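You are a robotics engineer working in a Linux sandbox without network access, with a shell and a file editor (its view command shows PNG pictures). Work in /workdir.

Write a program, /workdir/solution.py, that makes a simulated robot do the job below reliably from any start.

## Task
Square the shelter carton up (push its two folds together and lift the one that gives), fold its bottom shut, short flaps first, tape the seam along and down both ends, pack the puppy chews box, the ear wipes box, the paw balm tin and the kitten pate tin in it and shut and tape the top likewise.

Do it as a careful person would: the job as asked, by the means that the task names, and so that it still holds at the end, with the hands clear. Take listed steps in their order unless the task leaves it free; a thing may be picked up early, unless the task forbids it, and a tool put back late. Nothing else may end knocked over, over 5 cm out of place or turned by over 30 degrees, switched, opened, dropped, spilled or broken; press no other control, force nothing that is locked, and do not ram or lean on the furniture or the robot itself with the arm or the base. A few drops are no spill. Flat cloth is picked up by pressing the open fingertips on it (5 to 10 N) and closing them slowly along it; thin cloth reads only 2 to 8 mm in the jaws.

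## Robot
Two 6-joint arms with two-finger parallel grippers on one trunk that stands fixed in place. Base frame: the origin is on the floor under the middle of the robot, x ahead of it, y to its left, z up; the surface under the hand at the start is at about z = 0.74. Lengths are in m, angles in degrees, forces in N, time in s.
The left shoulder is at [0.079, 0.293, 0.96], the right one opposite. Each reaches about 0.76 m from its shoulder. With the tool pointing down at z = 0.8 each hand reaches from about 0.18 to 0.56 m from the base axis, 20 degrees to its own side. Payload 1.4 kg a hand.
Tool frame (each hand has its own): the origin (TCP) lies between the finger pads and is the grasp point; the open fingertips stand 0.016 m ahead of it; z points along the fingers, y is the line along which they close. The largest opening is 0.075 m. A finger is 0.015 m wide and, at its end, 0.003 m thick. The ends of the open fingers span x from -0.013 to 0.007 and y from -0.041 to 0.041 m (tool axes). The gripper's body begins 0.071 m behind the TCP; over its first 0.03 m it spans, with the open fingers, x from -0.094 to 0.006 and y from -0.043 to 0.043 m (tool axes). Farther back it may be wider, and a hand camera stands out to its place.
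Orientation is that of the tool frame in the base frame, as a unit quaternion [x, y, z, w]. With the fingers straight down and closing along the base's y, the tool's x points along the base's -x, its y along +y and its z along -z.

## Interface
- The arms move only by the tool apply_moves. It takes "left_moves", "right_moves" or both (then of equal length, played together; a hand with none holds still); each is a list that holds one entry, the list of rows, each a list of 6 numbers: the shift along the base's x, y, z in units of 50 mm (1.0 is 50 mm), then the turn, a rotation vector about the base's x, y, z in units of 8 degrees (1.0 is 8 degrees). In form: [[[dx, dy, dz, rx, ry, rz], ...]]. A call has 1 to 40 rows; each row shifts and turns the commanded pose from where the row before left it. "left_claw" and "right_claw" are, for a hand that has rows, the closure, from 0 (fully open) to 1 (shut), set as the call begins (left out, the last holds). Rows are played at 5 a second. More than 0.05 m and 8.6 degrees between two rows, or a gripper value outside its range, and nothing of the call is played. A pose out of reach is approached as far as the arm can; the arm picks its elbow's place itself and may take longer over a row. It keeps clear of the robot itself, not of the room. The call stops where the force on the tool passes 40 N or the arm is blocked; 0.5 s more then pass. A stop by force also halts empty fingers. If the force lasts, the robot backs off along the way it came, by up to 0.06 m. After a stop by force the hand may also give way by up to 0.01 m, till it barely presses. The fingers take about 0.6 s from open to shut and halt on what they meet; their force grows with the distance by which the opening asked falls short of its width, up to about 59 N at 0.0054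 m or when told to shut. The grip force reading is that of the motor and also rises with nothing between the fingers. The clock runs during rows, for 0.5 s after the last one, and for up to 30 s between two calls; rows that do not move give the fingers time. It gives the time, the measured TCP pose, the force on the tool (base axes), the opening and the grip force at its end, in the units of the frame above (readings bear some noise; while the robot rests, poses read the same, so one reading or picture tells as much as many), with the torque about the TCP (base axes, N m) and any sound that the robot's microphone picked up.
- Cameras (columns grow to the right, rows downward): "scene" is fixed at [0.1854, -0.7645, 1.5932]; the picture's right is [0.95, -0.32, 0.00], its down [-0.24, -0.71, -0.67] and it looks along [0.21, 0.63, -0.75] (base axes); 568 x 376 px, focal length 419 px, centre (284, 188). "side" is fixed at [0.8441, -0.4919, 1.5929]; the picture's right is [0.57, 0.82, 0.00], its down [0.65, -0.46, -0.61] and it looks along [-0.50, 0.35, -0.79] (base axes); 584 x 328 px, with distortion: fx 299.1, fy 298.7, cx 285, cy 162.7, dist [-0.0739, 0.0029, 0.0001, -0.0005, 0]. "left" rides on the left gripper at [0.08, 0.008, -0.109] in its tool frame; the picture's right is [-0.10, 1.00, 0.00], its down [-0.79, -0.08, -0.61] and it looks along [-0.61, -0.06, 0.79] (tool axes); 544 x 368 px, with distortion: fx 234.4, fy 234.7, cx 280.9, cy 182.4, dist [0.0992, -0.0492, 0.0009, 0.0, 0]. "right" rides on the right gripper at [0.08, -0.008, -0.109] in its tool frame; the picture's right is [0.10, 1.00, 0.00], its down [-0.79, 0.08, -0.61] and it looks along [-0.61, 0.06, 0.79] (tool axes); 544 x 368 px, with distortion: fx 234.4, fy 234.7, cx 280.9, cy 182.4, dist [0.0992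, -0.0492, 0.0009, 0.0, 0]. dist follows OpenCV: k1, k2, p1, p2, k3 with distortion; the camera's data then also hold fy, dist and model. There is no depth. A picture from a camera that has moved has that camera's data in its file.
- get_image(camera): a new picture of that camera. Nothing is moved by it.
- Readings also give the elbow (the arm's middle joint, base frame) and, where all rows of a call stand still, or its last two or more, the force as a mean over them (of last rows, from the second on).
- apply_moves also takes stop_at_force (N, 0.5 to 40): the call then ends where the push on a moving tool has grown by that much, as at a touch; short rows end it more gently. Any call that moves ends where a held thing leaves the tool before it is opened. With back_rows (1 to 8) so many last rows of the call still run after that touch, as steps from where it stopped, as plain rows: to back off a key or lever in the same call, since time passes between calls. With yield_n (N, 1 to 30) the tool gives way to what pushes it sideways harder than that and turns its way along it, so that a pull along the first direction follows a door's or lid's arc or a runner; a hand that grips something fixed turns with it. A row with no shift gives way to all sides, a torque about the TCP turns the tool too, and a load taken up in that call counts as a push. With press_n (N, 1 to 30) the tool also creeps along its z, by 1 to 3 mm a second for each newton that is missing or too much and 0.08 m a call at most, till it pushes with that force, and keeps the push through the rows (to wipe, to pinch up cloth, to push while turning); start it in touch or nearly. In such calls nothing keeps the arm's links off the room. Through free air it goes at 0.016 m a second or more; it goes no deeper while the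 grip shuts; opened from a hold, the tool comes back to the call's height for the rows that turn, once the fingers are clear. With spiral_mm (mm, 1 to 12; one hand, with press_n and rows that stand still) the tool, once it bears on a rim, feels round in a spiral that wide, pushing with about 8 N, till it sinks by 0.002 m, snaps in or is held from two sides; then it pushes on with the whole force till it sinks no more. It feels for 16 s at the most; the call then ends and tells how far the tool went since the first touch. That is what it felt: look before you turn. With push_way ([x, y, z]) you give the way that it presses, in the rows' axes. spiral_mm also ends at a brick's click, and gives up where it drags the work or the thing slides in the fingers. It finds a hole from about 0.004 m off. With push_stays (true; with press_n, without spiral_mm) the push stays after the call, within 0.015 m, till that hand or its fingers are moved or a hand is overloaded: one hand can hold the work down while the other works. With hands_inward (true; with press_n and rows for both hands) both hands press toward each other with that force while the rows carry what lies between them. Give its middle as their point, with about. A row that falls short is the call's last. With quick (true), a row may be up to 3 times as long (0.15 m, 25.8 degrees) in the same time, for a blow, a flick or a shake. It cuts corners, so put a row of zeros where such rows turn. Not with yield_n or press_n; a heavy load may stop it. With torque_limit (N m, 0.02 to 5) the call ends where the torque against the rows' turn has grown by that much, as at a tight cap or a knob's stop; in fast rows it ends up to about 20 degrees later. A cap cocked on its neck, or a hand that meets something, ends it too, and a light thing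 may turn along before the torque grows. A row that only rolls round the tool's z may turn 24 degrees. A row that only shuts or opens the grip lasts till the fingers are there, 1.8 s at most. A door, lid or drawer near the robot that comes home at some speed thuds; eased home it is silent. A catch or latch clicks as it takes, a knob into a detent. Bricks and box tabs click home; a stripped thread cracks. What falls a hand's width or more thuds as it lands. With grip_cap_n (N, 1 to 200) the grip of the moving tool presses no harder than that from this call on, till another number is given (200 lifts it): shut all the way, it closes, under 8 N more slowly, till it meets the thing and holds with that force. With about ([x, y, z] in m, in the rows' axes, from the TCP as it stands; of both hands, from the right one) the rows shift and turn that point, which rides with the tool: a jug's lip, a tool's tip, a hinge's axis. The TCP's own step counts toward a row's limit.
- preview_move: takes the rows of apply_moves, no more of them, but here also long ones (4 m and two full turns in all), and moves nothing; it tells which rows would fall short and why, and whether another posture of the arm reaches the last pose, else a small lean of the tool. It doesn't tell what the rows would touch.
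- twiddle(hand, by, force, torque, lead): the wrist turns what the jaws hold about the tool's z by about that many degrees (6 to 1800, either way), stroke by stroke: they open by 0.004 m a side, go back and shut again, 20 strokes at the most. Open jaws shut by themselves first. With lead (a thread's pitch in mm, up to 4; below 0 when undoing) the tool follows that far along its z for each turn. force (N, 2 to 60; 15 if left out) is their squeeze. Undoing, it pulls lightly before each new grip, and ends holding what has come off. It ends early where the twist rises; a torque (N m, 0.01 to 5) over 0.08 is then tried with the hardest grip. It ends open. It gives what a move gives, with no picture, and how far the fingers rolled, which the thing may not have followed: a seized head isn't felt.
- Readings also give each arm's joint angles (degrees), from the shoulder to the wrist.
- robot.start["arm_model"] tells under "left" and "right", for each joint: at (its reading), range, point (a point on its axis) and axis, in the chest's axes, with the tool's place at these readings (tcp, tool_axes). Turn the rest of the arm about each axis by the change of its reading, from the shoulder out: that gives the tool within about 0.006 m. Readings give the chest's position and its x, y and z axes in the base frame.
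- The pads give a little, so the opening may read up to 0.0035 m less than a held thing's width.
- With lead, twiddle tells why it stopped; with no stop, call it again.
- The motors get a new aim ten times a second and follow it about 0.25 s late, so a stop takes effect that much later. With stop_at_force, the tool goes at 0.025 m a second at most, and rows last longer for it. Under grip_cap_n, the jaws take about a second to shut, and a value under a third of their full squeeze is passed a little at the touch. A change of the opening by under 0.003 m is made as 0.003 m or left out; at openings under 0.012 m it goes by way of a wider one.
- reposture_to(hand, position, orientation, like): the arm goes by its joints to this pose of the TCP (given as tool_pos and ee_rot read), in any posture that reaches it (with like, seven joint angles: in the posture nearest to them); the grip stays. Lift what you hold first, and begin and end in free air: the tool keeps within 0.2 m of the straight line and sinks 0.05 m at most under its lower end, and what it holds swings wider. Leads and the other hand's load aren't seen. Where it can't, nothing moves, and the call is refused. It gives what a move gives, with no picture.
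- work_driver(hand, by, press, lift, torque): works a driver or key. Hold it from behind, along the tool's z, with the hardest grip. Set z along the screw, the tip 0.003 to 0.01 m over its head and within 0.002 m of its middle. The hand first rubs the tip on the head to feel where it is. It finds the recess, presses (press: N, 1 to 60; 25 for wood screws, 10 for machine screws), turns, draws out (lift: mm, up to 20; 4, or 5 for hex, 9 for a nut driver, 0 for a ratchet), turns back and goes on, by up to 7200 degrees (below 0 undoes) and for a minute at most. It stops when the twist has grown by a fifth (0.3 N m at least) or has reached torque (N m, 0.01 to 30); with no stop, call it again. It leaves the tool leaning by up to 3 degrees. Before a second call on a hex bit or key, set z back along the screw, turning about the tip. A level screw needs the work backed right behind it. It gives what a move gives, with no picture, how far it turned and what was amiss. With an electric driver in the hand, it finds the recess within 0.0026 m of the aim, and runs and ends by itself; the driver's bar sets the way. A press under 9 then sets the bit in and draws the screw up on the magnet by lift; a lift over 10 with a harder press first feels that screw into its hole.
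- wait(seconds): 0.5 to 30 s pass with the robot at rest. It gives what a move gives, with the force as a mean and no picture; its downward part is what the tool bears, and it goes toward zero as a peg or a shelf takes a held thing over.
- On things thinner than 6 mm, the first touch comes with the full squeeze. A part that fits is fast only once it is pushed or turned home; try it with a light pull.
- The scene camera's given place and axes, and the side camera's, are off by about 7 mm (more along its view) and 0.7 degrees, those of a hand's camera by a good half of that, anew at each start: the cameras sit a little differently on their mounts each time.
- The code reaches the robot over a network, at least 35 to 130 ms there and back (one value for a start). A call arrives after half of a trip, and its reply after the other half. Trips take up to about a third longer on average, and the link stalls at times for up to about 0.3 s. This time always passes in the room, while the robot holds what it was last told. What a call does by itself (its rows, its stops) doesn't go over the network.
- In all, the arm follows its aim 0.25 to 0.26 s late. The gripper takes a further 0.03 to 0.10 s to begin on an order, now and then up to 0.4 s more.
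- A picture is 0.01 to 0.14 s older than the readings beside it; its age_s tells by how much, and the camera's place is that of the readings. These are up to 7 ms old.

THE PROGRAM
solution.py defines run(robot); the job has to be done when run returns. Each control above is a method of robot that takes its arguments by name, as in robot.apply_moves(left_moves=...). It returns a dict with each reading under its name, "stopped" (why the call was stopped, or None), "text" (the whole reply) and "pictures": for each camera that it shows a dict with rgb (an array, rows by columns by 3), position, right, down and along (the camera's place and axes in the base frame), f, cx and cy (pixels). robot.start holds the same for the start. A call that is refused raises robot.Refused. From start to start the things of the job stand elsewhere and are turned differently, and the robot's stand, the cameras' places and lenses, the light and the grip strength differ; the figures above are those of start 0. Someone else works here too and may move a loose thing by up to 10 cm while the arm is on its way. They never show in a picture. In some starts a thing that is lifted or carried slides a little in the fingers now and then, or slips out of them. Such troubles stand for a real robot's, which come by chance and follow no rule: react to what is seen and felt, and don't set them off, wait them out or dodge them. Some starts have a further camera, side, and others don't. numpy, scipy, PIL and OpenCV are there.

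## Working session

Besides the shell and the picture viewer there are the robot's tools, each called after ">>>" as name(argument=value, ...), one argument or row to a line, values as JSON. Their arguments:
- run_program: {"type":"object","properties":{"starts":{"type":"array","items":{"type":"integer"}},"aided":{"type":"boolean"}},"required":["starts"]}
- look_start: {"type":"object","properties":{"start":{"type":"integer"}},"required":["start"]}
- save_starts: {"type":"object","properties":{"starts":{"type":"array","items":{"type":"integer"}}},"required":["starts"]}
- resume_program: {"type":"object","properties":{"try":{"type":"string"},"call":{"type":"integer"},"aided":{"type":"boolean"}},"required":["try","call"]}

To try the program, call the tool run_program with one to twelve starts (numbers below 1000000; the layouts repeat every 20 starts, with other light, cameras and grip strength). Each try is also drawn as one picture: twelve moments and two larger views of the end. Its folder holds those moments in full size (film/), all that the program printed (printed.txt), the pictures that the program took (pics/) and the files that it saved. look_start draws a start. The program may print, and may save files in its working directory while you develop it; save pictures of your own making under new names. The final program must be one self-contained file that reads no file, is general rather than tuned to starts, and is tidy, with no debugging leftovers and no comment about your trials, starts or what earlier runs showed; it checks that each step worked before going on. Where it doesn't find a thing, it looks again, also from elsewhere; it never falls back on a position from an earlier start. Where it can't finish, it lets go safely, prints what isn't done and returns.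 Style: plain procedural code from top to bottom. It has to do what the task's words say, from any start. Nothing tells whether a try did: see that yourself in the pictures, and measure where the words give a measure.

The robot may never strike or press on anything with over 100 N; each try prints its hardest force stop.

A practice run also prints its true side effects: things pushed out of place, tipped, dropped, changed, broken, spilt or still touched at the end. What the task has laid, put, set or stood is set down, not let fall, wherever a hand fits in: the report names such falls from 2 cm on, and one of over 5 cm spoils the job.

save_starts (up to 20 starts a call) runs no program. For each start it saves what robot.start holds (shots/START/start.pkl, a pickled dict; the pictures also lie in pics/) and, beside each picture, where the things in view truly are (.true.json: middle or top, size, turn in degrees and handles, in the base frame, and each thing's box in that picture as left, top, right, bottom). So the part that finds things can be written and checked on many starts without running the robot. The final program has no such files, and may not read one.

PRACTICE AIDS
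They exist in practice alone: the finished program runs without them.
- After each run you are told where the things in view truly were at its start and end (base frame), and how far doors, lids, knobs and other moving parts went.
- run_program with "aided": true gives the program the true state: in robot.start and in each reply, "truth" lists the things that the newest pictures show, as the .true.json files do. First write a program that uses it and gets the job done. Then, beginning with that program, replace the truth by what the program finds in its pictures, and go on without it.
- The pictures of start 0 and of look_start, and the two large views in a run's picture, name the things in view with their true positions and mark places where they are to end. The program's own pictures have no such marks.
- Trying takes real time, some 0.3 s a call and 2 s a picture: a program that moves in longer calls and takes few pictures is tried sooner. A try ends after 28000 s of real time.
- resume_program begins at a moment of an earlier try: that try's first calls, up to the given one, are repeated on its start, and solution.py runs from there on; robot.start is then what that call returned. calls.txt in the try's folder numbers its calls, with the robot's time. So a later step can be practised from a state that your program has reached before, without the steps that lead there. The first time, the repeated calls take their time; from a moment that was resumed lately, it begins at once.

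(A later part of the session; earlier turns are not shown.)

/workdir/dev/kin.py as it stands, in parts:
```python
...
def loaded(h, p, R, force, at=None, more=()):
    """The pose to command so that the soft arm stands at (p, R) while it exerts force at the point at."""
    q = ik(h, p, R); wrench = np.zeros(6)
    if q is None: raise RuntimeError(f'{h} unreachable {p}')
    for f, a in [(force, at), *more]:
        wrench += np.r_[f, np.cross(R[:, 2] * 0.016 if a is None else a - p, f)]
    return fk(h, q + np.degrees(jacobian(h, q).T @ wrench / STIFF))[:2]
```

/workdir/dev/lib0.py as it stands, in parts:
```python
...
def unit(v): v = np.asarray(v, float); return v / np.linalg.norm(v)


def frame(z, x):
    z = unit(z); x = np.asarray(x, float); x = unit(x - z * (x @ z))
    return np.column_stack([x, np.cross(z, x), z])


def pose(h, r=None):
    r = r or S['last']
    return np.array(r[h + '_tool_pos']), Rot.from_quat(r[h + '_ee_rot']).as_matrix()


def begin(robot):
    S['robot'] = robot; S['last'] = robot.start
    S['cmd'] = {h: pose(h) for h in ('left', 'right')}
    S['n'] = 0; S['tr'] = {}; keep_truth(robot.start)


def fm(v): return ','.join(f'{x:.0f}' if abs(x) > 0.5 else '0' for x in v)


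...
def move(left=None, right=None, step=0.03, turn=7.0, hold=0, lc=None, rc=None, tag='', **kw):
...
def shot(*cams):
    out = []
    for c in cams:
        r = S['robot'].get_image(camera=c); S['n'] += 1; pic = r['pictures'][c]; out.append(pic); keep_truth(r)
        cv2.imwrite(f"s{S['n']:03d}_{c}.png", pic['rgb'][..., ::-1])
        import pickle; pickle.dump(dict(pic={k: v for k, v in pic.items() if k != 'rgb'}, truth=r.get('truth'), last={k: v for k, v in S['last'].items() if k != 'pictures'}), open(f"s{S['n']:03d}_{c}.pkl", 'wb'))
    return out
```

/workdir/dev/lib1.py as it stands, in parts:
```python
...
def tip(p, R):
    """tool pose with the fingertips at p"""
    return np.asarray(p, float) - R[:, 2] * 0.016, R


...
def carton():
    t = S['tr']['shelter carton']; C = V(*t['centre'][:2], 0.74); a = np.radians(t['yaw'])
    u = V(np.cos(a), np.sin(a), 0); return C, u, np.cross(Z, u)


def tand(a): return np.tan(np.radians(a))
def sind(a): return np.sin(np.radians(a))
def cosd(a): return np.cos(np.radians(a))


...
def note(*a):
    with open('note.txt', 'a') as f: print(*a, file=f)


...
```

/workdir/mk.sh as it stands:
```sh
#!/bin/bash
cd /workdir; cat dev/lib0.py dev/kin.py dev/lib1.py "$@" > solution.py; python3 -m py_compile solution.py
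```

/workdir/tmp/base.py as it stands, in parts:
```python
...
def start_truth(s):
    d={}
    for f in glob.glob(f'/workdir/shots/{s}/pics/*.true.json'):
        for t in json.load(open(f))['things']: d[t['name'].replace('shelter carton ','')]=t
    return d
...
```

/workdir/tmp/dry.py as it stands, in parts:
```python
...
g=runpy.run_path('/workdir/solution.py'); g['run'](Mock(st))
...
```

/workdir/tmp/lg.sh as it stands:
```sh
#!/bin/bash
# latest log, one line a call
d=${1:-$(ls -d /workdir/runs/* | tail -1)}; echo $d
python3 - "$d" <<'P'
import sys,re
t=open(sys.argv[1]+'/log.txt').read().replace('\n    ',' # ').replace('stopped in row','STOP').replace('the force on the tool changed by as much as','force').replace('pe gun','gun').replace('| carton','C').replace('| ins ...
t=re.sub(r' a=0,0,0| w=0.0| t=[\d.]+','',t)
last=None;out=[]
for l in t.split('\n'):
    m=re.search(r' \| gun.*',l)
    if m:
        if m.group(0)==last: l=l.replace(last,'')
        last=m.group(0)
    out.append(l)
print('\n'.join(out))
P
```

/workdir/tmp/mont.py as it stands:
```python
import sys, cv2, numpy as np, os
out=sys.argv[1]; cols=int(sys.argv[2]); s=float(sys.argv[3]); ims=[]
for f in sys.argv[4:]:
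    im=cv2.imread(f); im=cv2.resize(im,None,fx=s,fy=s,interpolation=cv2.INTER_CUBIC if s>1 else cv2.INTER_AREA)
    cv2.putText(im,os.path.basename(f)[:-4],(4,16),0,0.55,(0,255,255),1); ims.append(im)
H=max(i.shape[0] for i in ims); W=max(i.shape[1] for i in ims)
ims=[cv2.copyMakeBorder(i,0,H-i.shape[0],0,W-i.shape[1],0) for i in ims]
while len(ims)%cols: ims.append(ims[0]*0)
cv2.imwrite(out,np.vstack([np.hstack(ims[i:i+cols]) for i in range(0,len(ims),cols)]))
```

```bash
cd /workdir && cat dev/lib0.py dev/kin.py dev/lib1.py dev/e7.py
```

```text
import time
import numpy as np
import cv2
from scipy.spatial.transform import Rotation as Rot

np.set_printoptions(precision=4, suppress=True, linewidth=200)
S = {}
DOWN = np.array([[-1.0, 0, 0], [0, 1, 0], [0, 0, -1]])


def rx(a): return Rot.from_euler('x', a, degrees=True).as_matrix()
def ry(a): return Rot.from_euler('y', a, degrees=True).as_matrix()
def rz(a): return Rot.from_euler('z', a, degrees=True).as_matrix()
def unit(v): v = np.asarray(v, float); return v / np.linalg.norm(v)


def frame(z, x):
    z = unit(z); x = np.asarray(x, float); x = unit(x - z * (x @ z))
    return np.column_stack([x, np.cross(z, x), z])


def pose(h, r=None):
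    r = r or S['last']
    return np.array(r[h + '_tool_pos']), Rot.from_quat(r[h + '_ee_rot']).as_matrix()


def begin(robot):
    S['robot'] = robot; S['last'] = robot.start
    S['cmd'] = {h: pose(h) for h in ('left', 'right')}
    S['n'] = 0; S['tr'] = {}; keep_truth(robot.start)


def fm(v): return ','.join(f'{x:.0f}' if abs(x) > 0.5 else '0' for x in v)


def log(*a):
    with open('log.txt', 'a') as f: print(*a, file=f)


def brief(tag='', hands=('left', 'right')):
    r = S['last']
    out = f"[{S['n']}] t={r['clock']:.1f} {tag} {(r['stopped'] or '')[:75]}"
    for h in hands:
        p, R = pose(h); pc, Rc = S['cmd'][h]
        out += f" | {h[0]} {fm(p*1000)} e={fm((p-pc)*1000)} a={fm(np.degrees(Rot.from_matrix(R@Rc.T).as_rotvec()))} F={fm(r[h+'_contact_force'])} w={r[h+'_gripper_width']*1000:.1f} m={margin(h,p,R):.0f}"
    log(out + extra())
    import pickle
    with open('trace.pkl', 'ab') as f: pickle.dump(dict(n=S['n'], tag=tag, cmd=dict(S['cmd']), r={k: v for k, v in r.items() if k not in ('pictures', 'text')}), f)


def path_rows(start, pts, step, turn):
    p0, R0 = start; segs = []
    for p, R in pts:
        p = p0 if p is None else np.asarray(p, float); R = R0 if R is None else R
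        rv = Rot.from_matrix(R @ R0.T).as_rotvec()
        n = max(1, int(np.ceil(max(np.linalg.norm(p - p0) / step, np.degrees(np.linalg.norm(rv)) / turn) - 1e-9)))
        segs.append((p - p0, rv, n)); p0, R0 = p, R
    return segs, (p0, R0)


def move(left=None, right=None, step=0.03, turn=7.0, hold=0, lc=None, rc=None, tag='', **kw):
    want = {h: v for h, v in (('left', left), ('right', right)) if v is not None}
    segs = {}; ends = {}
    for h, pts in want.items():
        segs[h], ends[h] = path_rows(S['cmd'][h], pts, step, turn)
    rows = {h: [] for h in want}
    for i in range(max(len(s) for s in segs.values())):
        n = max(s[i][2] for s in segs.values() if i < len(s))
        for h, s in segs.items():
            row = [0.0] * 6 if i >= len(s) else list(s[i][0] / n / 0.05) + list(np.degrees(s[i][1]) / n / 8)
            rows[h] += [[float(v) for v in row]] * n
    for h in rows: rows[h] += [[0.0] * 6] * hold
    for h in rows:
        p, R = S['cmd'][h]
        for row in rows[h]:
            p = p + np.array(row[:3]) * 0.05; R = Rot.from_rotvec(np.radians(row[3:]) * 8).as_matrix() @ R
            if margin(h, p, R) < 0.5: raise RuntimeError(f'{tag} {h} unreachable {p} {ik(h,p,R)}')
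    total = len(next(iter(rows.values())))
    for k in range(0, total, 40):
        args = dict(kw)
        for h in rows: args[h + '_moves'] = [rows[h][k:k + 40]]
        if lc is not None: args['left_claw'] = lc
        if rc is not None: args['right_claw'] = rc
        S['last'] = S['robot'].apply_moves(**args); S['n'] += 1
        short = any('out of reach' in k for k in S['last'])
        if S['last']['stopped'] or short: break
    for h in want: S['cmd'][h] = pose(h) if S['last']['stopped'] or short else ends[h]
    brief(tag, list(want))
    return S['last']


def shot(*cams):
    out = []
    for c in cams:
        r = S['robot'].get_image(camera=c); S['n'] += 1; pic = r['pictures'][c]; out.append(pic); keep_truth(r)
        cv2.imwrite(f"s{S['n']:03d}_{c}.png", pic['rgb'][..., ::-1])
        import pickle; pickle.dump(dict(pic={k: v for k, v in pic.items() if k != 'rgb'}, truth=r.get('truth'), last={k: v for k, v in S['last'].items() if k != 'pictures'}), open(f"s{S['n']:03d}_{c}.pkl", 'wb'))
    return out

SIDE = {'left': 1.0, 'right': -1.0}
Q_LO = np.array([-148.0, -88, 2, -88, 2, -118])
Q_HI = np.array([173.0, 118, 175, 88, 178, 118])
UPPER, FORE, FORE_UP, WRIST, HAND, CRANK = 0.264, 0.245, 0.06, 0.0739, 0.1664, 0.044


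def fk(h, q):
    s = SIDE[h]
    R = rz(-s * q[0]); p = np.array([0.06, 0.3 * s, 0.96]) + R @ [0.02, 0, 0]
    pts = [p]
    R = R @ ry(q[1]); p = p + R @ [0, 0, UPPER]; pts.append(p)
    R = R @ ry(q[2]); p = p + R @ [-FORE_UP, 0, FORE]; pts.append(p)
    R = R @ ry(q[3]); p = p + R @ [0, 0, WRIST]; pts.append(p)
    R = R @ rx(-s * (q[4] - 90)) @ rz(-s * q[5])
    return p + R @ [CRANK, 0, HAND], R, pts


def ik(h, p, R):
    """Joint angles (degrees) of a tool pose, or None if it is beyond the arm's length."""
    s = SIDE[h]
    w = np.asarray(p) - R @ [CRANK, 0, HAND] - [0.06, 0.3 * s, 0.96]
    az = np.degrees(np.arctan2(w[1], w[0]))
    Rl = rz(-az) @ R; z = Rl[:, 2]
    pitch = np.degrees(np.arctan2(z[0], z[2]))
    if pitch < -30: pitch += 360
    Rw = ry(-pitch) @ Rl
    side = np.degrees(np.arctan2(-Rw[1, 2], Rw[2, 2]))
    Rr = rx(-side) @ Rw
    roll = np.degrees(np.arctan2(Rr[1, 0], Rr[0, 0]))
    a = np.hypot(w[0], w[1]) - 0.02 - WRIST * np.sin(np.radians(pitch))
    b = w[2] - WRIST * np.cos(np.radians(pitch))
    fore = np.hypot(FORE, FORE_UP)
    c = (a * a + b * b - UPPER ** 2 - fore ** 2) / (2 * UPPER * fore)
    if abs(c) > 1: return None
    e = np.arccos(c)
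    q2 = np.degrees(np.arctan2(a, b) - np.arctan2(fore * np.sin(e), UPPER + fore * np.cos(e)))
    q3 = np.degrees(e + np.arctan2(FORE_UP, FORE))
    return np.array([-s * az, q2, q3, pitch - q2 - q3, 90 - s * side, -s * roll])


def margin(h, p, R):
    """Degrees left to the nearest joint limit (negative if the pose cannot be taken)."""
    q = ik(h, p, R)
    if q is None: return -99.0
    return float(min((q - Q_LO).min(), (Q_HI - q).min(), q[2] - 25))


STIFF = np.array([330.0, 330, 400, 13.7, 13.5, 11])


def jacobian(h, q):
    p0, R0, _ = fk(h, q); J = np.zeros((6, 6))
    for i in range(6):
        p, R, _ = fk(h, q + np.eye(6)[i] * 0.01)
        J[:, i] = np.r_[p - p0, Rot.from_matrix(R @ R0.T).as_rotvec()] / np.radians(0.01)
    return J


def loaded(h, p, R, force, at=None, more=()):
    """The pose to command so that the soft arm stands at (p, R) while it exerts force at the point at."""
    q = ik(h, p, R); wrench = np.zeros(6)
    if q is None: raise RuntimeError(f'{h} unreachable {p}')
    for f, a in [(force, at), *more]:
        wrench += np.r_[f, np.cross(R[:, 2] * 0.016 if a is None else a - p, f)]
    return fk(h, q + np.degrees(jacobian(h, q).T @ wrench / STIFF))[:2]

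def view_pose(target, yaw, tilt, dist, off=20, roll=0):
    """tool pose whose camera sees target at 'off' degrees from the tool's z"""
    R = rz(yaw) @ rx(roll) @ ry(-tilt) @ DOWN
    d = R @ [-np.sin(np.radians(off)), 0, np.cos(np.radians(off))]
    cam = np.asarray(target) - d * dist
    return cam - R @ [0.08, 0, -0.109], R


def keep_truth(r):
    for t in r.get('truth') or []: S['tr'][t['name'].replace('shelter carton ', '')] = t


def extra():
    r = S['last']; keep_truth(r); out = ''
    for k in r:
        if k not in ('stopped', 'text', 'clock', 'truth', 'pictures') and not k.startswith(('left_', 'right_', 'chest', 'left joints', 'right joints', 'stopped')): out += f'\n    !! {k}: {r[k]}'
    tr = {t['name'].replace('shelter carton ', ''): t for t in r.get('truth') or []}
    if tr:
        out += '\n    ' + ' '.join(''.join(w[0] for w in n.split()) + f"={t['now']:.1f}" for n, t in sorted(tr.items()) if 'now' in t and abs(t['now']) > 0.5)
        for n in ('shelter carton' if 'shelter carton' in tr else 'inside', 'red tape gun'):
            if n in tr: out += f" | {n[-6:]} {fm(np.array(tr[n].get('centre', tr[n].get('top')))*1000)} y{tr[n]['yaw']:.0f} {tr[n].get('tilt', '')}"
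    return out


def V(*a): return np.array(a, float)
Z = V(0, 0, 1)


def tip(p, R):
    """tool pose with the fingertips at p"""
    return np.asarray(p, float) - R[:, 2] * 0.016, R


def axis_turn(axis, deg): return Rot.from_rotvec(unit(axis) * np.radians(deg)).as_matrix()


def carton():
    t = S['tr']['shelter carton']; C = V(*t['centre'][:2], 0.74); a = np.radians(t['yaw'])
    u = V(np.cos(a), np.sin(a), 0); return C, u, np.cross(Z, u)


def tand(a): return np.tan(np.radians(a))
def sind(a): return np.sin(np.radians(a))
def cosd(a): return np.cos(np.radians(a))


def settle(goals, tries=3, tol=0.0006, **kw):
    """servo the hands' read poses onto goals {h: (p, R)}"""
    for i in range(tries):
        cmd = {}
        for h, (p, R) in goals.items():
            pn, Rn = pose(h); e = p - pn
            if np.linalg.norm(e) > tol: cmd[h] = [(S['cmd'][h][0] + np.clip(e, -0.004, 0.004), R)]
        if not cmd: break
        move(**cmd, tag='servo', **kw)


def tipz(h):
    p, R = pose(h); return (p + R[:, 2] * 0.016)[2] - 0.74


def note(*a):
    with open('note.txt', 'a') as f: print(*a, file=f)


def gun():
    t = S['tr'].get('red tape gun', dict(centre=[0.456, -0.536, 0.769], yaw=9.0)); G = V(*t['centre']); a = np.radians(t['yaw'])
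    g1 = V(np.cos(a), np.sin(a), 0); return G, g1, np.cross(Z, g1)


def aim(cam, target, up, off=18):
    """tool pose whose camera stands at cam and sees target 'off' degrees from the tool's z; tool x toward up"""
    R = frame(np.asarray(target) - cam, up) @ ry(off)
    return np.asarray(cam) - R @ [0.08, 0, -0.109], R


def via_joints(h, p, R, start=None):
    """poses on the straight line in joint space to (p, R)"""
    q0, q1 = ik(h, *(start or S['cmd'][h])), ik(h, p, R)
    if q1 is None: raise RuntimeError(f'{h} unreachable {p}')
    n = max(1, int(np.ceil(np.abs(q1 - q0).max() / 12)))
    return [fk(h, q0 + (q1 - q0) * (i + 1) / n)[:2] for i in range(n)]


def best_aim(h, cam, target, zmin=0.8):
    d = unit(np.asarray(target) - cam); x0 = frame(d, V(1, 0.1, 0.2))[:, 0]
    c = [aim(cam, target, axis_turn(d, a) @ x0) for a in range(0, 360, 10)]
    return max(c, key=lambda e: margin(h, *e) - 1000 * max(0, zmin - e[0][2]))


def gun_axes(d, lean):
    g1 = -(Z * cosd(lean) + d * sind(lean)); g2 = Z * sind(lean) - d * cosd(lean)
    return np.column_stack([g1, g2, np.cross(g1, g2)])


def gun_tool(roller, d, lean, grip=-0.052, tilt=15):
    A = gun_axes(d, lean)
    return roller + A @ [grip - 0.1415, 0.0267, 0.001], A @ frame(V(tand(tilt), 0, -1), V(-1, 0, 0))


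def roller_at(grip=-0.052, tilt=15):
    p, R = pose('right'); A = R @ frame(V(tand(tilt), 0, -1), V(-1, 0, 0)).T
    return p - A @ [grip - 0.1415, 0.0267, 0.001]


def gun_cmd(roller, d, lean, force=(0, 0, 0), **kw):
    p, R = gun_tool(roller, d, lean, **kw); A = gun_axes(d, lean)
    return loaded('right', p, R, np.asarray(force, float), roller, [(3.6 * Z, roller + A @ [-0.125, 0.04, 0])])

def run(robot):
    begin(robot)
    T = lambda side, fwd, x: frame(-Z + u * tand(side) + v * tand(fwd), x)
    tl, tr, zr = 38, 30, 0.0065
    C, u, v = carton(); C = C + 0.02 * v
    L = C - 0.11 * u; H = C + 0.11 * u; F = C + 0.26 * u
    Rl = T(tl, 3, -v); Rr = T(-tr, 10, -v)
    move(left=[tip(L - 0.008 * u + 0.04 * Z, Rl)], right=[tip(F + 0.012 * u + 0.04 * Z, Rr)], lc=1, rc=1, tag='above')
    move(left=[tip(L - 0.008 * u - 0.003 * Z, Rl)], right=[tip(F + 0.012 * u - 0.003 * Z, Rr)], step=0.015, tag='down')
    z0l, z0 = tipz('left'), tipz('right')
    g = tip(F + 0.008 * u + (z0 + zr) * Z, Rr)
    pl = tip(L - 0.003 * u + z0l * Z, Rl)
    move(right=[g], left=[loaded('left', *pl, -3 * Z)], tag='raise'); settle({'right': g})
    for f, z in [(3, 0), (8, 0.0), (14, 0.015), (20, 0.025)]:
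        pr = tip(F + 0.002 * u + (z0 + zr + z) * Z, Rr)
        move(left=[loaded('left', *pl, f * u - (2 + 0.1 * f) * Z)], right=[loaded('right', *pr, -f * u)], step=0.006, tag=f'in {f} {z}')
    shot('scene')
    for th, f in [(20, 15), (30, 12), (45, 9), (60, 7), (75, 6), (90, 6)]:
        Fp = H + 0.15 * (cosd(th) * u + sind(th) * Z) + 0.0035 * Z; d = unit(L - Fp)
        pr = tip(Fp + 0.002 * u, Rr)
        move(left=[loaded('left', *pl, f * u - (2 + 0.1 * f) * Z)], right=[loaded('right', *pr, f * d)], step=0.008, tag=f'arc {th}')
        if th in (45, 90): shot('scene', 'right')
    move(right=[tip(Fp + 0.06 * u + 0.02 * Z, Rr)], left=[loaded('left', *pl, -2 * Z)], step=0.01, tag='off')
    shot('scene')
    move(right=[(None, None)], hold=20, tag='wait')
    shot('scene', 'left', 'right')
```

View /workdir/start0/pics/000_scene.png

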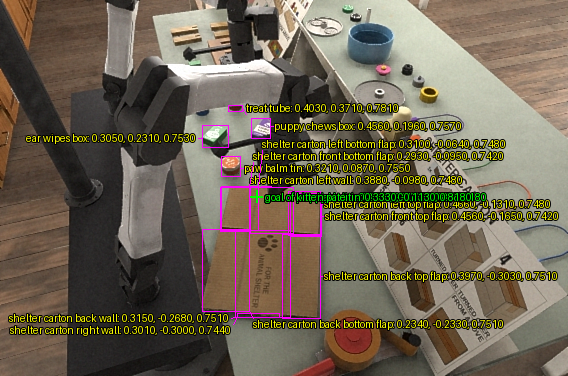

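```bash
cd /workdir && cat dev/e10.py; cat tmp/v.sh tmp/base.py; ls runs/020_start13 runs/020_start13/*; cat runs/020_start13/log.txt | cut -c1-260
```

```text
def run(robot):
    begin(robot)
    T = lambda side, fwd, x: frame(-Z + u * tand(side) + v * tand(fwd), x)
    shot('scene')
    C, u, v = carton()
    L = C - 0.11 * u; H = C + 0.11 * u
    pr, Rr = pose('right'); pl, Rl = pose('left')
    move(right=[loaded('right', pr, Rr, -4 * Z - 1 * u)], left=[(pl, Rl)], tag='hold')
    Rt = T(20, 10, -v)
    top = lambda th: L + 0.06 * u + 0.15 * (cosd(th) * u + sind(th) * Z) + 0.0075 * Z
    move(left=[(pl - 0.01 * u + 0.05 * Z, Rl), (pl - 0.01 * u + 0.18 * Z, Rt), tip(top(90) + 0.025 * Z, Rt)], tag='up')
    move(left=[tip(top(90), Rt), loaded('left', *tip(top(90), Rt), -6 * Z)], step=0.01, tag='press')
    move(right=[(pr + 0.03 * u + 0.03 * Z, Rr), (pr + 0.12 * u + 0.03 * Z, Rr)], tag='off')
    for th in (100, 110, 120, 128, 110, 90):
        move(left=[loaded('left', *tip(top(th), Rt), -5 * Z - (1 if th > 90 else 0) * u)], step=0.008, tag=f'to {th}')
        if th == 128: shot('scene')
    move(left=[tip(top(90), Rt), tip(top(90) + 0.03 * Z, Rt)], step=0.01, hold=3, tag='free')
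    shot('scene', 'left', 'right')
#!/bin/bash
# log + montage of the latest run: v.sh cols scale [glob]
cd /workdir; d=$(ls -d runs/* | tail -1); tmp/lg.sh; [ -f $d/note.txt ] && cat $d/note.txt; [ -s $d/printed.txt ] && tail -20 $d/printed.txt
python3 tmp/mont.py tmp/a.png ${1:-4} ${2:-0.75} $d/${3:-s}*.png
import pickle, json, glob, sys, os
for f in ('lib0','kin','lib1','vis'): exec(open(f'/workdir/dev/{f}.py').read())
def load_start(s): return pickle.load(open(f'/workdir/shots/{s}/start.pkl','rb'))
def start_truth(s):
    d={}
    for f in glob.glob(f'/workdir/shots/{s}/pics/*.true.json'):
        for t in json.load(open(f))['things']: d[t['name'].replace('shelter carton ','')]=t
    return d
def load_shot(f):
    f=f.rsplit('.',1)[0]; d=pickle.load(open(f+'.pkl','rb')); p=d['pic']; p['rgb']=cv2.imread(f+'.png')[...,::-1].copy(); p['truth']={t['name'].replace('shelter carton ',''):t for t in d['truth'] or []}; p['last']=d['last']; return p
def ortho(pic,x0,x1,y0,y1,z,res):
    xs=np.arange(x1,x0,-res); ys=np.arange(y1,y0,-res)
    P=np.stack(list(np.meshgrid(xs,ys,indexing='ij'))+[np.full((len(xs),len(ys)),z)],-1)
    uv=project(pic,P).astype(np.float32)
    return cv2.remap(pic['rgb'],uv[...,0],uv[...,1],cv2.INTER_CUBIC)[...,::-1].copy()
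def trace(d):
    out=[]
    with open(d+'/trace.pkl','rb') as f:
        while True:
            try: out.append(pickle.load(f))
            except EOFError: return out
runs/020_start13/calls.txt
runs/020_start13/film.png
runs/020_start13/log.txt
runs/020_start13/printed.txt
runs/020_start13/s001_scene.pkl
runs/020_start13/s001_scene.png
runs/020_start13/s010_scene.pkl
runs/020_start13/s010_scene.png
runs/020_start13/s014_scene.pkl
runs/020_start13/s014_scene.png
runs/020_start13/s015_left.pkl
runs/020_start13/s015_left.png
runs/020_start13/s016_right.pkl
runs/020_start13/s016_right.png
runs/020_start13/solution.py
runs/020_start13/trace.pkl

runs/020_start13:
calls.txt
film
film.png
log.txt
pics
printed.txt
s001_scene.pkl
s001_scene.png
s010_scene.pkl
s010_scene.png
s014_scene.pkl
s014_scene.png
s015_left.pkl
s015_left.png
s016_right.pkl
s016_right.png
solution.py
trace.pkl

runs/020_start13/film:
00_0s.png
01_6s.png
02_12s.png
03_18s.png
04_23s.png
05_25s.png
06_30s.png
07_36s.png
08_37s.png
09_44s.png
10_44s.png
11_44s.png

runs/020_start13/pics:
025_scene.json
025_scene.png
036_scene.json
036_scene.png
041_scene.json
041_scene.png
042_left.json
042_left.png
043_right.json
043_right.png
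[2] t=25.5 hold  | l 417,-14,754 e=0,0,0 a=0,0,0 F=0,4,1 w=0.0 m=58 | r 430,-248,908 e=0,3,3 a=0,0,0 F=-2,0,3 w=0.0 m=30
    bw=87.6 lw=92.4 rw=92.4 | carton 406,-135,744 y-87 1
[3] t=28.2 up  | l 398,-80,938 e=-2,0,1 a=0,0,-1 F=-2,2,-1 w=0.0 m=30
    bw=45.0 lw=135.0 rw=135.0 | carton 397,-155,833 y-77 55
[4] t=29.9 press  | l 403,-76,910 e=5,-4,6 a=-2,-1,0 F=2,4,2 w=0.0 m=35
    bw=46.3 ltf=2.7 lw=133.7 rw=133.7 | carton 406,-156,826 y-86 50
[5] t=31.5 off  | r 434,-366,940 e=-2,2,1 a=0,0,0 F=-2,0,0 w=0.0 m=7
    bw=115.8 ltf=1.4 lw=64.2 rw=64.2 | carton 404,-180,842 y-87 64
[6] t=33.0 to 100  | l 396,-50,905 e=0,-6,3 a=-2,0,0 F=2,-1,-1 w=0.0 m=38
    bw=115.8 ltf=1.4 lw=64.2 rw=64.2 | carton 404,-180,842 y-87 64
[7] t=34.5 to 110  | l 394,-24,898 e=0,-5,2 a=-2,0,-1 F=1,0,1 w=0.0 m=42
    bw=115.8 ltf=1.4 lw=64.2 rw=64.2 | carton 404,-180,842 y-87 64
[8] t=36.0 to 120  | l 393,-1,887 e=1,-6,2 a=-2,0,-1 F=1,-2,1 w=0.0 m=45
    bw=115.8 ltf=1.4 lw=64.2 rw=64.2 | carton 404,-180,842 y-87 64
[9] t=37.2 to 128  | l 391,16,876 e=0,-6,2 a=-1,0,-1 F=0,-1,1 w=0.0 m=48
    bw=115.8 ltf=1.4 lw=64.2 rw=64.2 | carton 404,-180,842 y-87 64
[11] t=39.3 to 110  | l 395,-25,899 e=1,-6,3 a=-2,0,-1 F=-2,2,-1 w=0.0 m=42
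    bw=115.8 ltf=1.4 lw=64.2 | carton 404,-180,842 y-87 64 | pe gun 456,-536,769 y9 0
[12] t=41.5 to 90  | l 399,-79,910 e=1,-6,5 a=-2,0,-1 F=2,-1,0 w=0.0 m=34
    bw=115.8 ltf=1.4 lw=64.2 | carton 404,-180,842 y-87 64 | pe gun 456,-536,769 y9 0
[13] t=43.8 free  | l 402,-85,947 e=1,-6,4 a=-1,0,-1 F=0,0,0 w=0.0 m=29
    bw=115.8 ltf=1.4 lw=64.2 | carton 404,-180,842 y-87 64 | pe gun 456,-536,769 y9 0
```

```bash
cd /workdir && cat shots/13/pics/000_scene.true.json | head -c 6000; ls shots/13 shots/13/pics
```

```text
{"time_s": 0.0, "things": [{"name": "shelter carton", "centre": [0.405, -0.136, 0.742], "size": [0.22, 0.101, 0.004], "yaw": -86.0, "tilt": 0, "foot_top_z": [0.74, 0.743]}, {"name": "puppy chews box", "centre": [0.353, 0.031, 0.757], "size": [0.055, 0.085, 0.034], "yaw": -100.0, "tilt": 0, "foot_top_z": [0.74, 0.774], "box": [208, 171, 241, 195]}, {"name": "shelter carton inside", "top": [0.361, -0.139, 0.818], "size": [0.208, 0.138], "yaw": -86.0}, {"name": "ear wipes box", "centre": [0.434, 0.219, 0.753], "size": [0.045, 0.07, 0.026], "yaw": -98.0, "tilt": 0, "foot_top_z": [0.74, 0.766], "box": [211, 139, 231, 154]}, {"name": "paw balm tin", "centre": [0.369, 0.136, 0.755], "size": [0.052, 0.052, 0.03], "yaw": 14.0, "tilt": 0, "foot_top_z": [0.74, 0.77], "box": [207, 154, 224, 172]}, {"name": "kitten pate tin", "centre": [0.464, 0.13, 0.757], "size": [0.056, 0.056, 0.034], "yaw": -68.0, "tilt": 0, "foot_top_z": [0.74, 0.774], "box": [243, 154, 253, 164]}, {"name": "shelter carton left bottom flap", "centre": [0.318, -0.107, 0.748], "handles": [[0.29, -0.133, 0.749]], "moves": "turns", "axis": [0.07, -1.0, 0.03], "pivot": [0.356, -0.104, 0.748], "now": 0.0, "shut_open": [90.0, 0.0], "box": [210, 197, 259, 236]}, {"name": "shelter carton front bottom flap",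 "centre": [0.317, -0.142, 0.742], "handles": [[0.284, -0.109, 0.742]], "moves": "turns", "axis": [-0.07, 1.0, 0.0], "pivot": [0.355, -0.139, 0.742], "now": 0.0, "shut_open": [90.0, 0.0], "box": [209, 208, 257, 255]}, {"name": "shelter carton left wall", "centre": [0.403, -0.101, 0.748], "moves": "turns", "axis": [-1.0, -0.07, 0.0], "pivot": [0.408, -0.176, 0.749], "now": 2.0, "shut_open": [90.0, 0.0], "box": [233, 185, 288, 225]}, {"name": "keeper cap", "centre": [0.291, 0.468, 0.749], "size": [0.025, 0.043, 0.018], "yaw": -93.0, "tilt": 0, "foot_top_z": [0.74, 0.758]}, {"name": "treat tube", "centre": [0.278, 0.326, 0.781], "size": [0.076, 0.046, 0.082], "yaw": -83.0, "tilt": 0, "foot_top_z": [0.74, 0.822]}, {"name": "shelter carton back bottom flap", "centre": [0.327, -0.292, 0.751], "handles": [[0.3, -0.329, 0.751]], "moves": "turns", "axis": [0.07, -1.0, 0.0], "pivot": [0.365, -0.289, 0.751], "now": 0.0, "shut_open": [90.0, 0.0], "box": [234, 226, 305, 291]}, {"name": "shelter carton left top flap", "centre": [0.487, -0.095, 0.748], "handles": [[0.517, -0.093, 0.748]], "moves": "turns", "axis": [-0.07, 1.0, -0.03], "pivot": [0.449, -0.098, 0.748], "now": 0.0, "shut_open": [90.0, 0.0], "box": [261, 177, 310, 212]}, {"name": "shelter carton front top flap", "centre": [0.494, -0.13, 0.742], "handles": [[0.523, -0.128, 0.742]], "moves": "turns", "axis": [0.07, -1.0, 0.0], "pivot": [0.456, -0.133, 0.742], "now": 0.0, "shut_open": [90.0, 0.0]}, {"name": "treat tube", "centre": [0.388, 0.329, 0.781], "size": [0.076, 0.046, 0.082], "yaw": -80.0, "tilt": 0, "foot_top_z": [0.74, 0.822], "box": [190, 112, 205, 139]}, {"name": "shelter carton back wall", "centre": [0.415, -0.286, 0.751], "moves": "turns", "axis": [-1.0, -0.07, 0.0], "pivot": [0.423, -0.395, 0.749], "now": 178.0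, "shut_open": [90.0, 0.0], "box": [258, 212, 339, 278]}]}shots/13:
pics
start.pkl

shots/13/pics:
000_left.json
000_left.png
000_left.true.json
000_right.json
000_right.png
000_right.true.json
000_scene.json
000_scene.png
000_scene.true.json
000_side.json
000_side.png
000_side.true.json
```

View /workdir/runs/020_start13/film.png

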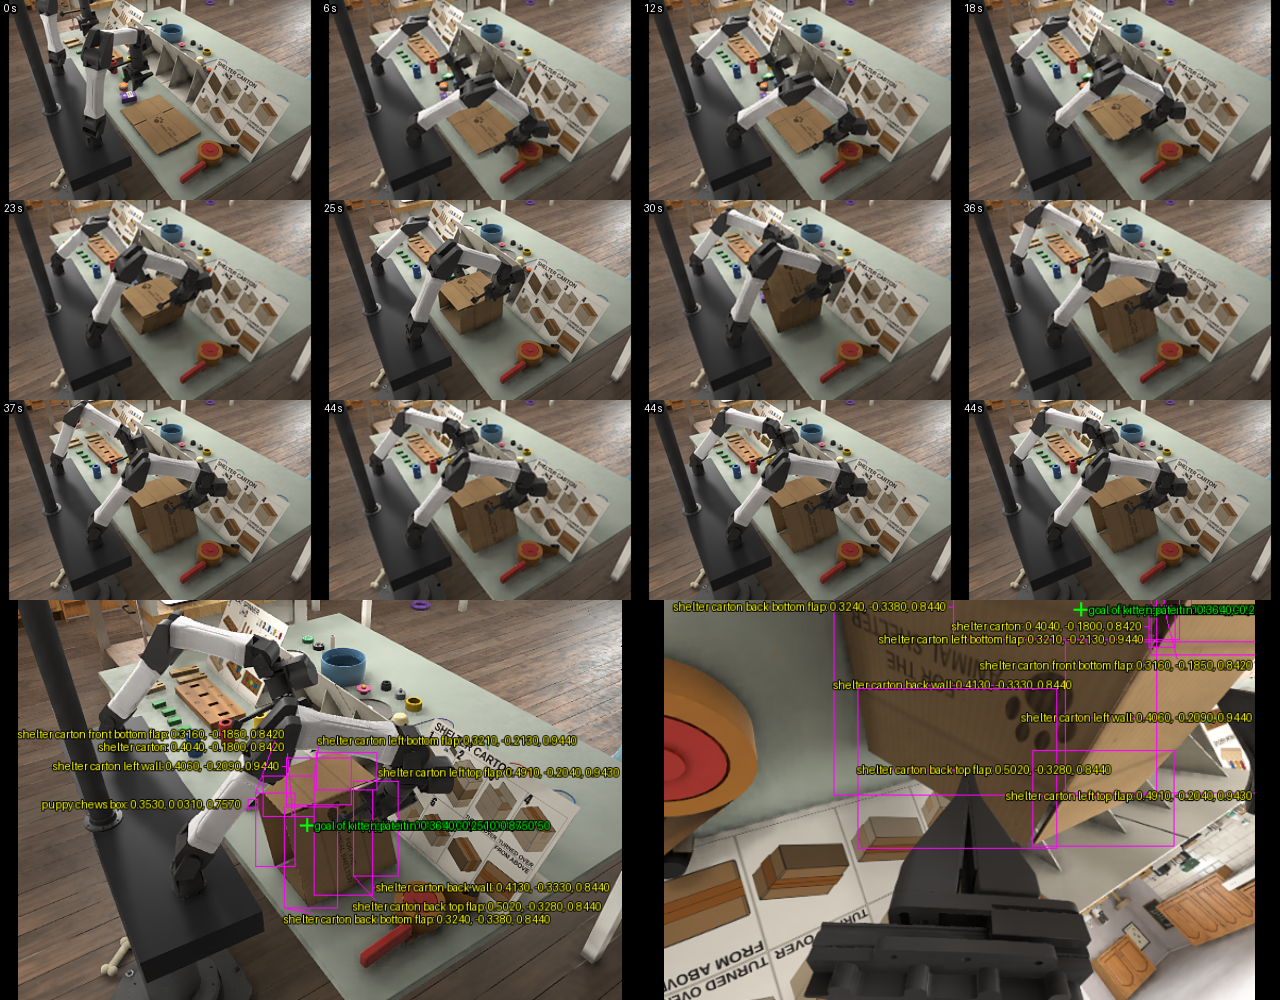

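```bash
cd /workdir && cat tmp/dry.py; cat dev/vis.py; cat dev/e9.py; cat runs/020_start13/printed.txt; python3 - <<'E'
exec(open('tmp/base.py').read())
for s in range(20):
    t=start_truth(s); c=t['shelter carton']; g=t.get('red tape gun',{})
    print(s,c['centre'][:2],c['yaw'],'| gun',g.get('centre',[0,0])[:2],g.get('yaw'),'|',[ (t[n]['centre'][:2]) for n in ('puppy chews box','ear wipes box','paw balm tin','kitten pate tin') if n in t])
E
```

```text
"""kinematic dry run of solution.py: python3 tmp/dry.py START  |  python3 tmp/dry.py runs/xxx CALL"""
import sys, os, pickle, runpy, tempfile, copy
exec(open('/workdir/tmp/base.py').read())
class Mock:
    class Refused(Exception): pass
    def __init__(s, start):
        s.start=start; s.r=dict(start); s.r['pictures']={}; s.c={h:pose(h,start) for h in SIDE}
    def apply_moves(s, **k):
        for h in SIDE:
            if h+'_moves' in k:
                p,R=s.c[h]; rows=k[h+'_moves'][0]; assert 1<=len(rows)<=40
                for row in rows:
                    assert np.linalg.norm(row[:3])<=1.0001 and np.linalg.norm(row[3:])<=1.07, row
                    p=p+np.array(row[:3])*.05; R=Rot.from_rotvec(np.radians(row[3:])*8).as_matrix()@R
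                s.c[h]=p,R; s.r[h+'_tool_pos']=list(p); s.r[h+'_ee_rot']=list(Rot.from_matrix(R).as_quat())
        s.r['clock']+=0.5+0.2*len(rows); return dict(s.r)
    def get_image(s,camera): return dict(pictures={camera:s.start['pictures'][camera]},truth=s.r.get('truth'))
    def wait(s,seconds): return dict(s.r)
    def preview_move(s,**k): return dict(text='')
if sys.argv[1].isdigit():
    st=load_start(int(sys.argv[1])); st['truth']=list(start_truth(int(sys.argv[1])).values())+([dict(name='red tape gun',centre=[0.456,-0.536,0.769],yaw=9.0)] if sys.argv[1]=='13' else [])
else:
    d=sys.argv[1].rstrip('/'); st=load_start(int(d.split('start')[1].split('_')[0])%20); tr={}
    es=[e for e in trace(d) if e['n']<=int(sys.argv[2])]
    for e in es:
        for t in e['r'].get('truth') or []: tr[t['name']]=t
    st.update(es[-1]['r']); st['truth']=list(tr.values())
os.chdir(tempfile.mkdtemp())
g=runpy.run_path('/workdir/solution.py'); g['run'](Mock(st))
import re
L=open('log.txt').read(); print('dry ok; min margin', min(map(float,re.findall(r' m=(-?\d+)',L))))
if '-v' in sys.argv: print('\n'.join(l for l in L.split('\n') if l[:1]!=' '))

def project(pic, P):
    """Pixel coordinates of base-frame points in a picture."""
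    d = np.asarray(P, float) - pic['position']
    depth = np.maximum(d @ pic['along'], 1e-3)
    x, y = (d @ pic['right']) / depth, (d @ pic['down']) / depth
    if 'dist' in pic:
        k1, k2, p1, p2, k3 = pic['dist']
        r2 = np.minimum(x * x + y * y, 2.4)
        g = 1 + k1 * r2 + k2 * r2 ** 2 + k3 * r2 ** 3
        x, y = x * g + 2 * p1 * x * y + p2 * (r2 + 2 * x * x), y * g + p1 * (r2 + 2 * y * y) + 2 * p2 * x * y
    return np.stack([pic['cx'] + pic['f'] * x, pic['cy'] + pic.get('fy', pic['f']) * y], -1)


def rays(pic, uv):
    """Base-frame directions of the lines of sight through pixels."""
    K = np.array([[pic['f'], 0, pic['cx']], [0, pic.get('fy', pic['f']), pic['cy']], [0, 0, 1]])
    n = cv2.undistortPointsIter(np.asarray(uv, float).reshape(-1, 1, 2), K, np.asarray(pic.get('dist', np.zeros(5)), float), None, None, (3, 30, 1e-7))[:, 0]
    return n[:, :1] * pic['right'] + n[:, 1:] * pic['down'] + pic['along']


def on_plane(pic, uv, z):
    d = rays(pic, uv)
    return pic['position'] + d * ((z - pic['position'][2]) / d[:, 2:])

def run(robot):
    begin(robot)
    C, u, v = V(0.405, -0.136, 0.74), V(cosd(86), -sind(86), 0), V(sind(86), cosd(86), 0); P = lambda a, b, c: C + a * u + b * v + c * Z
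    d = -v; top = 0.0096 + 0.012
    gp = lambda b, c, lean, f=0: gun_cmd(P(-0.035, b + (0.05 if lean > 40 else 0), c), d, lean, -f * Z)
    move(left=via_joints('left', *best_aim('left', P(-0.30, 0.03, 0.14), P(-0.035, 0.0, 0.0))), tag='back')
    for lean, f in [(30, 14), (0, 8), (60, 8)]:
        move(right=via_joints('right', *gp(0.04, top + 0.03, lean)), tag='over')
        note(fm(1000 * (roller_at() - P(-0.035, 0.04, top + 0.03))))
        for b, c, ff, hold in [(0.04, 0, f, 8), (-0.02, 0, f, 0), (-0.03, 0.03, 0, 0)]:
            move(right=[gp(b, top + c, lean, ff)], step=0.008, hold=hold, tag=f'{b} {c} {lean}')
            note(fm(1000 * (roller_at() - P(-0.035, b, top + c))))
            if hold == 0: shot('left')
0 [0.374, -0.13] -113.0 | gun [0, 0] None | [[0.456, 0.196], [0.305, 0.231], [0.321, 0.087], [0.426, 0.065]]
1 [0.35, -0.124] -125.0 | gun [0.135, -0.513] -19.0 | [[0.606, -0.095], [0.547, 0.02], [0.468, 0.097], [0.505, -0.274]]
2 [0.373, -0.189] -109.0 | gun [0, 0] None | [[0.38, 0.032], [0.297, 0.158], [0.252, 0.057], [0.497, 0.043]]
3 [0.4, -0.167] -94.0 | gun [0, 0] None | [[0.404, 0.138], [0.523, -0.012], [0.52, 0.178], [0.309, 0.133]]
4 [0.431, -0.218] -103.0 | gun [0, 0] None | [[0.358, -0.02], [0.491, 0.192], [0.407, 0.088], [0.484, 0.015]]
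5 [0.391, -0.176] -95.0 | gun [0, 0] None | [[0.329, 0.032], [0.45, 0.142], [0.562, 0.003], [0.532, 0.102]]
6 [0.301, -0.112] -93.0 | gun [0, 0] None | [[0.237, 0.051], [0.4, 0.222], [0.203, 0.237], [0.334, 0.127]]
7 [0.516, -0.138] -97.0 | gun [0, 0] None | [[0.479, 0.075], [0.486, 0.164], [0.602, 0.156], [0.584, 0.04]]
8 [0.333, -0.142] -89.0 | gun [0, 0] None | [[0.199, 0.058], [0.359, 0.176], [0.311, 0.051], [0.407, 0.045]]Traceback (most recent call last):
  File "<stdin>", line 3, in <module>
KeyError: 'shelter carton'
```

```bash
cd /workdir
cat > dev/e11.py <<'E'

def run(robot):
    begin(robot)
    T = lambda side, fwd, x: frame(-Z + u * tand(side) + v * tand(fwd), x)
    shot('scene')
    C, u, v = carton()
    pr, Rr = pose('right'); pl, Rl = pose('left')
    Fp = pr + Rr[:, 2] * 0.016; Lp = pl + Rl[:, 2] * 0.016
    H = C + 0.11 * u; H = H + v * ((Lp - H) @ v) + 0.0035 * Z
    note('L', fm((Lp - H) * 1000), 'F', fm((Fp - H) * 1000))
    def go(a, f):
        Lq = Lp + 0.213 * ((1 - cosd(a)) * u + sind(a) * Z); d = unit(Fp - Lq)
        return loaded('left', *tip(Lq, Rl), f * d + 0.5 * Z), loaded('right', *tip(Fp, Rr), -f * d)
    for a in (8, 16, 25, 34, 43):
        l, r = go(a, 6); move(left=[l], right=[r], step=0.008, tag=f'up {a}')
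    shot('scene')
    move(right=[(None, None)], hold=15, tag='hold')
    for a in (34, 25, 16, 8, 0):
        l, r = go(a, 5); move(left=[l], right=[r], step=0.008, tag=f'down {a}')
    move(left=[tip(Lp - 0.01 * u + 0.004 * Z, Rl)], right=[tip(Fp + 0.01 * u, Rr)], step=0.006, tag='ease')
    move(right=[tip(Fp + 0.06 * u - 0.01 * Z, Rr), tip(Fp + 0.12 * u, Rr)], step=0.01, tag='off')
    shot('scene')
    move(right=[(None, None)], hold=25, tag='wait')
    shot('scene')
E
./mk.sh dev/e11.py && python3 tmp/dry.py runs/015_start13 19; sed -n 17,22p runs/015_start13/calls.txt | cut -c1-150
```

```text
dry ok; min margin 14.0
17 21.0 s apply_moves
18 22.8 s apply_moves
19 24.4 s apply_moves
20 24.6 s get_image
21 24.8 s get_image
22 26.9 s apply_moves
```

>>> resume_program(
  try="015_start13",
  call=19,
  aided=true,
)

```text
start 13: the program ran to its end; ended at 56 s after 18 calls; force stops 0; side effects: none; picture: runs/021_start13/film.png
truly, at the start (base frame, m): shelter carton middle [0.405, -0.136, 0.742], turned -86.0 degrees; puppy chews box middle [0.353, 0.031, 0.757], turned -100.0 degrees; shelter carton inside top [0.361, -0.139, 0.818], turned -86.0 degrees; ear wipes box middle [0.434, 0.219, 0.753], turned -98.0 degrees; paw balm tin middle [0.369, 0.136, 0.755], turned 14.0 degrees; kitten pate tin middle [0.464, 0.13, 0.757], turned -68.0 degrees; shelter carton left bottom flap middle [0.318, -0.107, 0.748], turned to 0.0 degrees (shut 90.0, open 0.0); shelter carton front bottom flap middle [0.317, -0.142, 0.742], turned to 0.0 degrees (shut 90.0, open 0.0); shelter carton left wall middle [0.403, -0.101, 0.748], turned to 2.0 degrees (shut 90.0, open 0.0); keeper cap middle [0.291, 0.468, 0.749], turned -93.0 degrees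; treat tube middle [0.278, 0.326, 0.781], turned -83.0 degrees; shelter carton back bottom flap middle [0.327, -0.292, 0.751], turned to 0.0 degrees (shut 90.0, open 0.0); shelter carton left top flap middle [0.487, -0.095, 0.748], turned to 0.0 degrees (shut 90.0, open 0.0); shelter carton front top flap middle [0.494, -0.13, 0.742], turned to 0.0 degrees (shut 90.0, open 0.0); treat tube middle [0.388, 0.329, 0.781], turned -80.0 degrees; shelter carton back wall middle [0.415, -0.286, 0.751], turned to 178.0 degrees (shut 90.0, open 0.0)
truly, at the end (base frame, m): shelter carton middle [0.41, -0.153, 0.742], turned -90.0 degrees; puppy chews box middle [0.353, 0.031, 0.757], turned -100.0 degrees; ear wipes box middle [0.434, 0.219, 0.753], turned -98.0 degrees; paw balm tin middle [0.369, 0.136, 0.755], turned 14.0 degrees; kitten pate tin middle [0.464, 0.13, 0.757], turned -68.0 degrees; shelter carton left wall middle [0.409, -0.061, 0.817], turned to 74.8 degrees (shut 90.0, open 0.0); shelter carton left top flap middle [0.494, -0.06, 0.817], turned to 0.0 degrees (shut 90.0, open 0.0); shelter carton left bottom flap middle [0.324, -0.061, 0.817], turned to 0.0 degrees (shut 90.0, open 0.0); shelter carton right wall middle [0.411, -0.284, 0.816], turned to 74.8 degrees (shut 90.0, open 0.0); shelter carton right top flap middle [0.496, -0.283, 0.815], turned to -0.0 degrees (shut 90.0, open 0.0); shelter carton right bottom flap middle [0.326, -0.285, 0.815], turned to -0.0 degrees (shut 90.0, open 0.0); shelter carton front top flap middle [0.499, -0.152, 0.742], turned to 0.0 degrees (shut 90.0, open 0.0); shelter carton front bottom flap middle [0.321, -0.154, 0.742], turned to 0.5 degrees (shut 90.0, open 0.0); shelter carton back wall middle [0.41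, -0.192, 0.89], turned to 105.2 degrees (shut 90.0, open 0.0); shelter carton back top flap middle [0.499, -0.191, 0.89], turned to 0.0 degrees (shut 90.0, open 0.0); shelter carton back bottom flap middle [0.321, -0.193, 0.89], turned to 0.0 degrees (shut 90.0, open 0.0)
truly, parts that move: shelter carton left bottom flap turns from 90 (shut) to 0 (open) degrees: 0 at the start, 0 to 0 on the way, 0 at the end; shelter carton front bottom flap turns from 90 (shut) to 0 (open) degrees: 0 at the start, 0 to 0.5 on the way, 0.5 at the end; shelter carton left wall turns from 90 (shut) to 0 (open) degrees: 2 at the start, 2 to 135 on the way, 74.8 at the end; shelter carton back bottom flap turns from 90 (shut) to 0 (open) degrees: 0 at the start, 0 to 0 on the way, 0 at the end; shelter carton left top flap turns from 90 (shut) to 0 (open) degrees: 0 at the start, 0 to 0 on the way, 0 at the end; shelter carton front top flap turns from 90 (shut) to 0 (open) degrees: 0 at the start, 0 to 0 on the way, 0 at the end; shelter carton back wall turns from 90 (shut) to 0 (open) degrees: 178 at the start, 45 to 178 on the way, 105.2 at the end; shelter carton right wall turns from 90 (shut) to 0 (open) degrees: 92.2 at the start, 74.8 to 135 on the way, 74.8 at the end
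```

```bash
cd /workdir && tmp/v.sh 4 0.7
```

```text
/workdir/runs/021_start13
[2] up 8  | l 422,-31,796 e=0,0,-3 F=3,0,-3 m=55 | r 427,-242,910 e=-1,-2,-1 a=-1,0,0 F=0,-1,0 m=29 # bw=70.0 lw=110.0 rw=110.0 C 408,-150,765 y-87 11
[3] up 16  | l 421,-38,825 e=0,-1,-2 F=0,1,-1 m=55 | r 426,-241,910 e=-1,-2,-1 a=-1,0,0 F=-1,-1,0 m=30 # bw=61.7 lw=118.3 rw=118.3 C 408,-153,780 y-87 19
[4] up 25  | l 421,-49,856 e=-1,-1,-3 F=1,2,-3 m=55 | r 426,-239,911 e=-1,-1,-2 a=-1,0,0 F=0,-1,-1 m=30 # bw=52.4 lw=127.6 rw=127.6 C 409,-159,796 y-86 27
[5] up 34  | l 421,-64,881 e=-1,1,-5 a=1,0,0 F=-1,4,-2 m=57 | r 426,-239,912 e=-1,-3,-2 a=-1,0,0 F=-1,-2,1 m=29 # bw=45.0 lw=135.0 rw=135.0 C 411,-166,809 y-85 34
[6] up 43  | l 419,-73,898 e=-4,12,-13 a=4,1,0 F=-1,8,-1 m=54 | r 429,-246,909 e=3,-11,-7 a=-4,-1,0 F=1,-8,2 m=30 # bw=45.0 lw=135.0 rw=135.0 C 410,-165,815 y-86 41
[8] hold  | r 429,-246,909 e=3,-11,-7 a=-4,-1,0 F=1,-8,1 m=30 # bw=45.0 lw=135.0 rw=135.0 C 410,-165,815 y-86 41
[9] down 34  | l 423,-65,884 e=1,-3,0 F=2,0,0 m=57 | r 426,-242,911 e=-1,-4,-2 a=-2,0,1 F=-1,0,0 m=29 # bw=45.0 lw=135.0 rw=135.0 C 414,-166,811 y-88 36
[10] down 25  | l 423,-50,856 e=1,-3,0 F=0,0,0 m=56 | r 426,-241,911 e=-1,-2,-1 a=-1,0,0 F=1,-1,0 m=29 # bw=52.3 lw=127.7 rw=127.7 C 414,-159,797 y-88 28
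[11] down 16  | l 421,-39,826 e=0,-4,1 a=-1,0,0 F=0,1,-1 m=55 | r 426,-241,911 e=-2,-1,-1 F=0,-1,0 m=30 # bw=60.1 lw=119.9 rw=119.9 C 412,-154,782 y-89 20
[12] down 8  | l 421,-33,797 e=0,-4,1 a=-1,0,0 F=-1,1,0 m=55 | r 426,-241,910 e=-1,0,0 F=1,-1,0 m=30 # bw=67.5 lw=112.5 rw=112.5 C 411,-152,766 y-89 13
[13] down 0  | l 421,-31,769 e=0,-4,2 a=-1,0,0 F=0,0,-1 m=55 | r 426,-241,910 e=-2,1,0 F=0,0,0 m=30 # bw=74.3 lw=105.7 rw=105.7 C 410,-152,752 y-90 5
[14] ease  | l 418,-10,760 e=1,-6,2 a=-2,0,-1 F=0,0,-1 m=56 | r 428,-256,909 e=-2,2,1 a=0,1,0 F=0,0,0 m=29 # bw=83.7 lw=96.3 rw=96.3 C 410,-153,742 y-90 0
[15] off  | r 435,-365,909 e=-1,3,0 F=-2,1,-1 m=14 # bw=105.2 lw=74.8 rw=74.8 C 410,-153,742 y-90 0
[17] wait  | r 435,-365,909 e=-1,3,0 F=0,0,0 m=14 # bw=105.2 lw=74.8 rw=74.8 C 410,-153,742 y-90 0

L -12,220,-2 F 1,4,152
```

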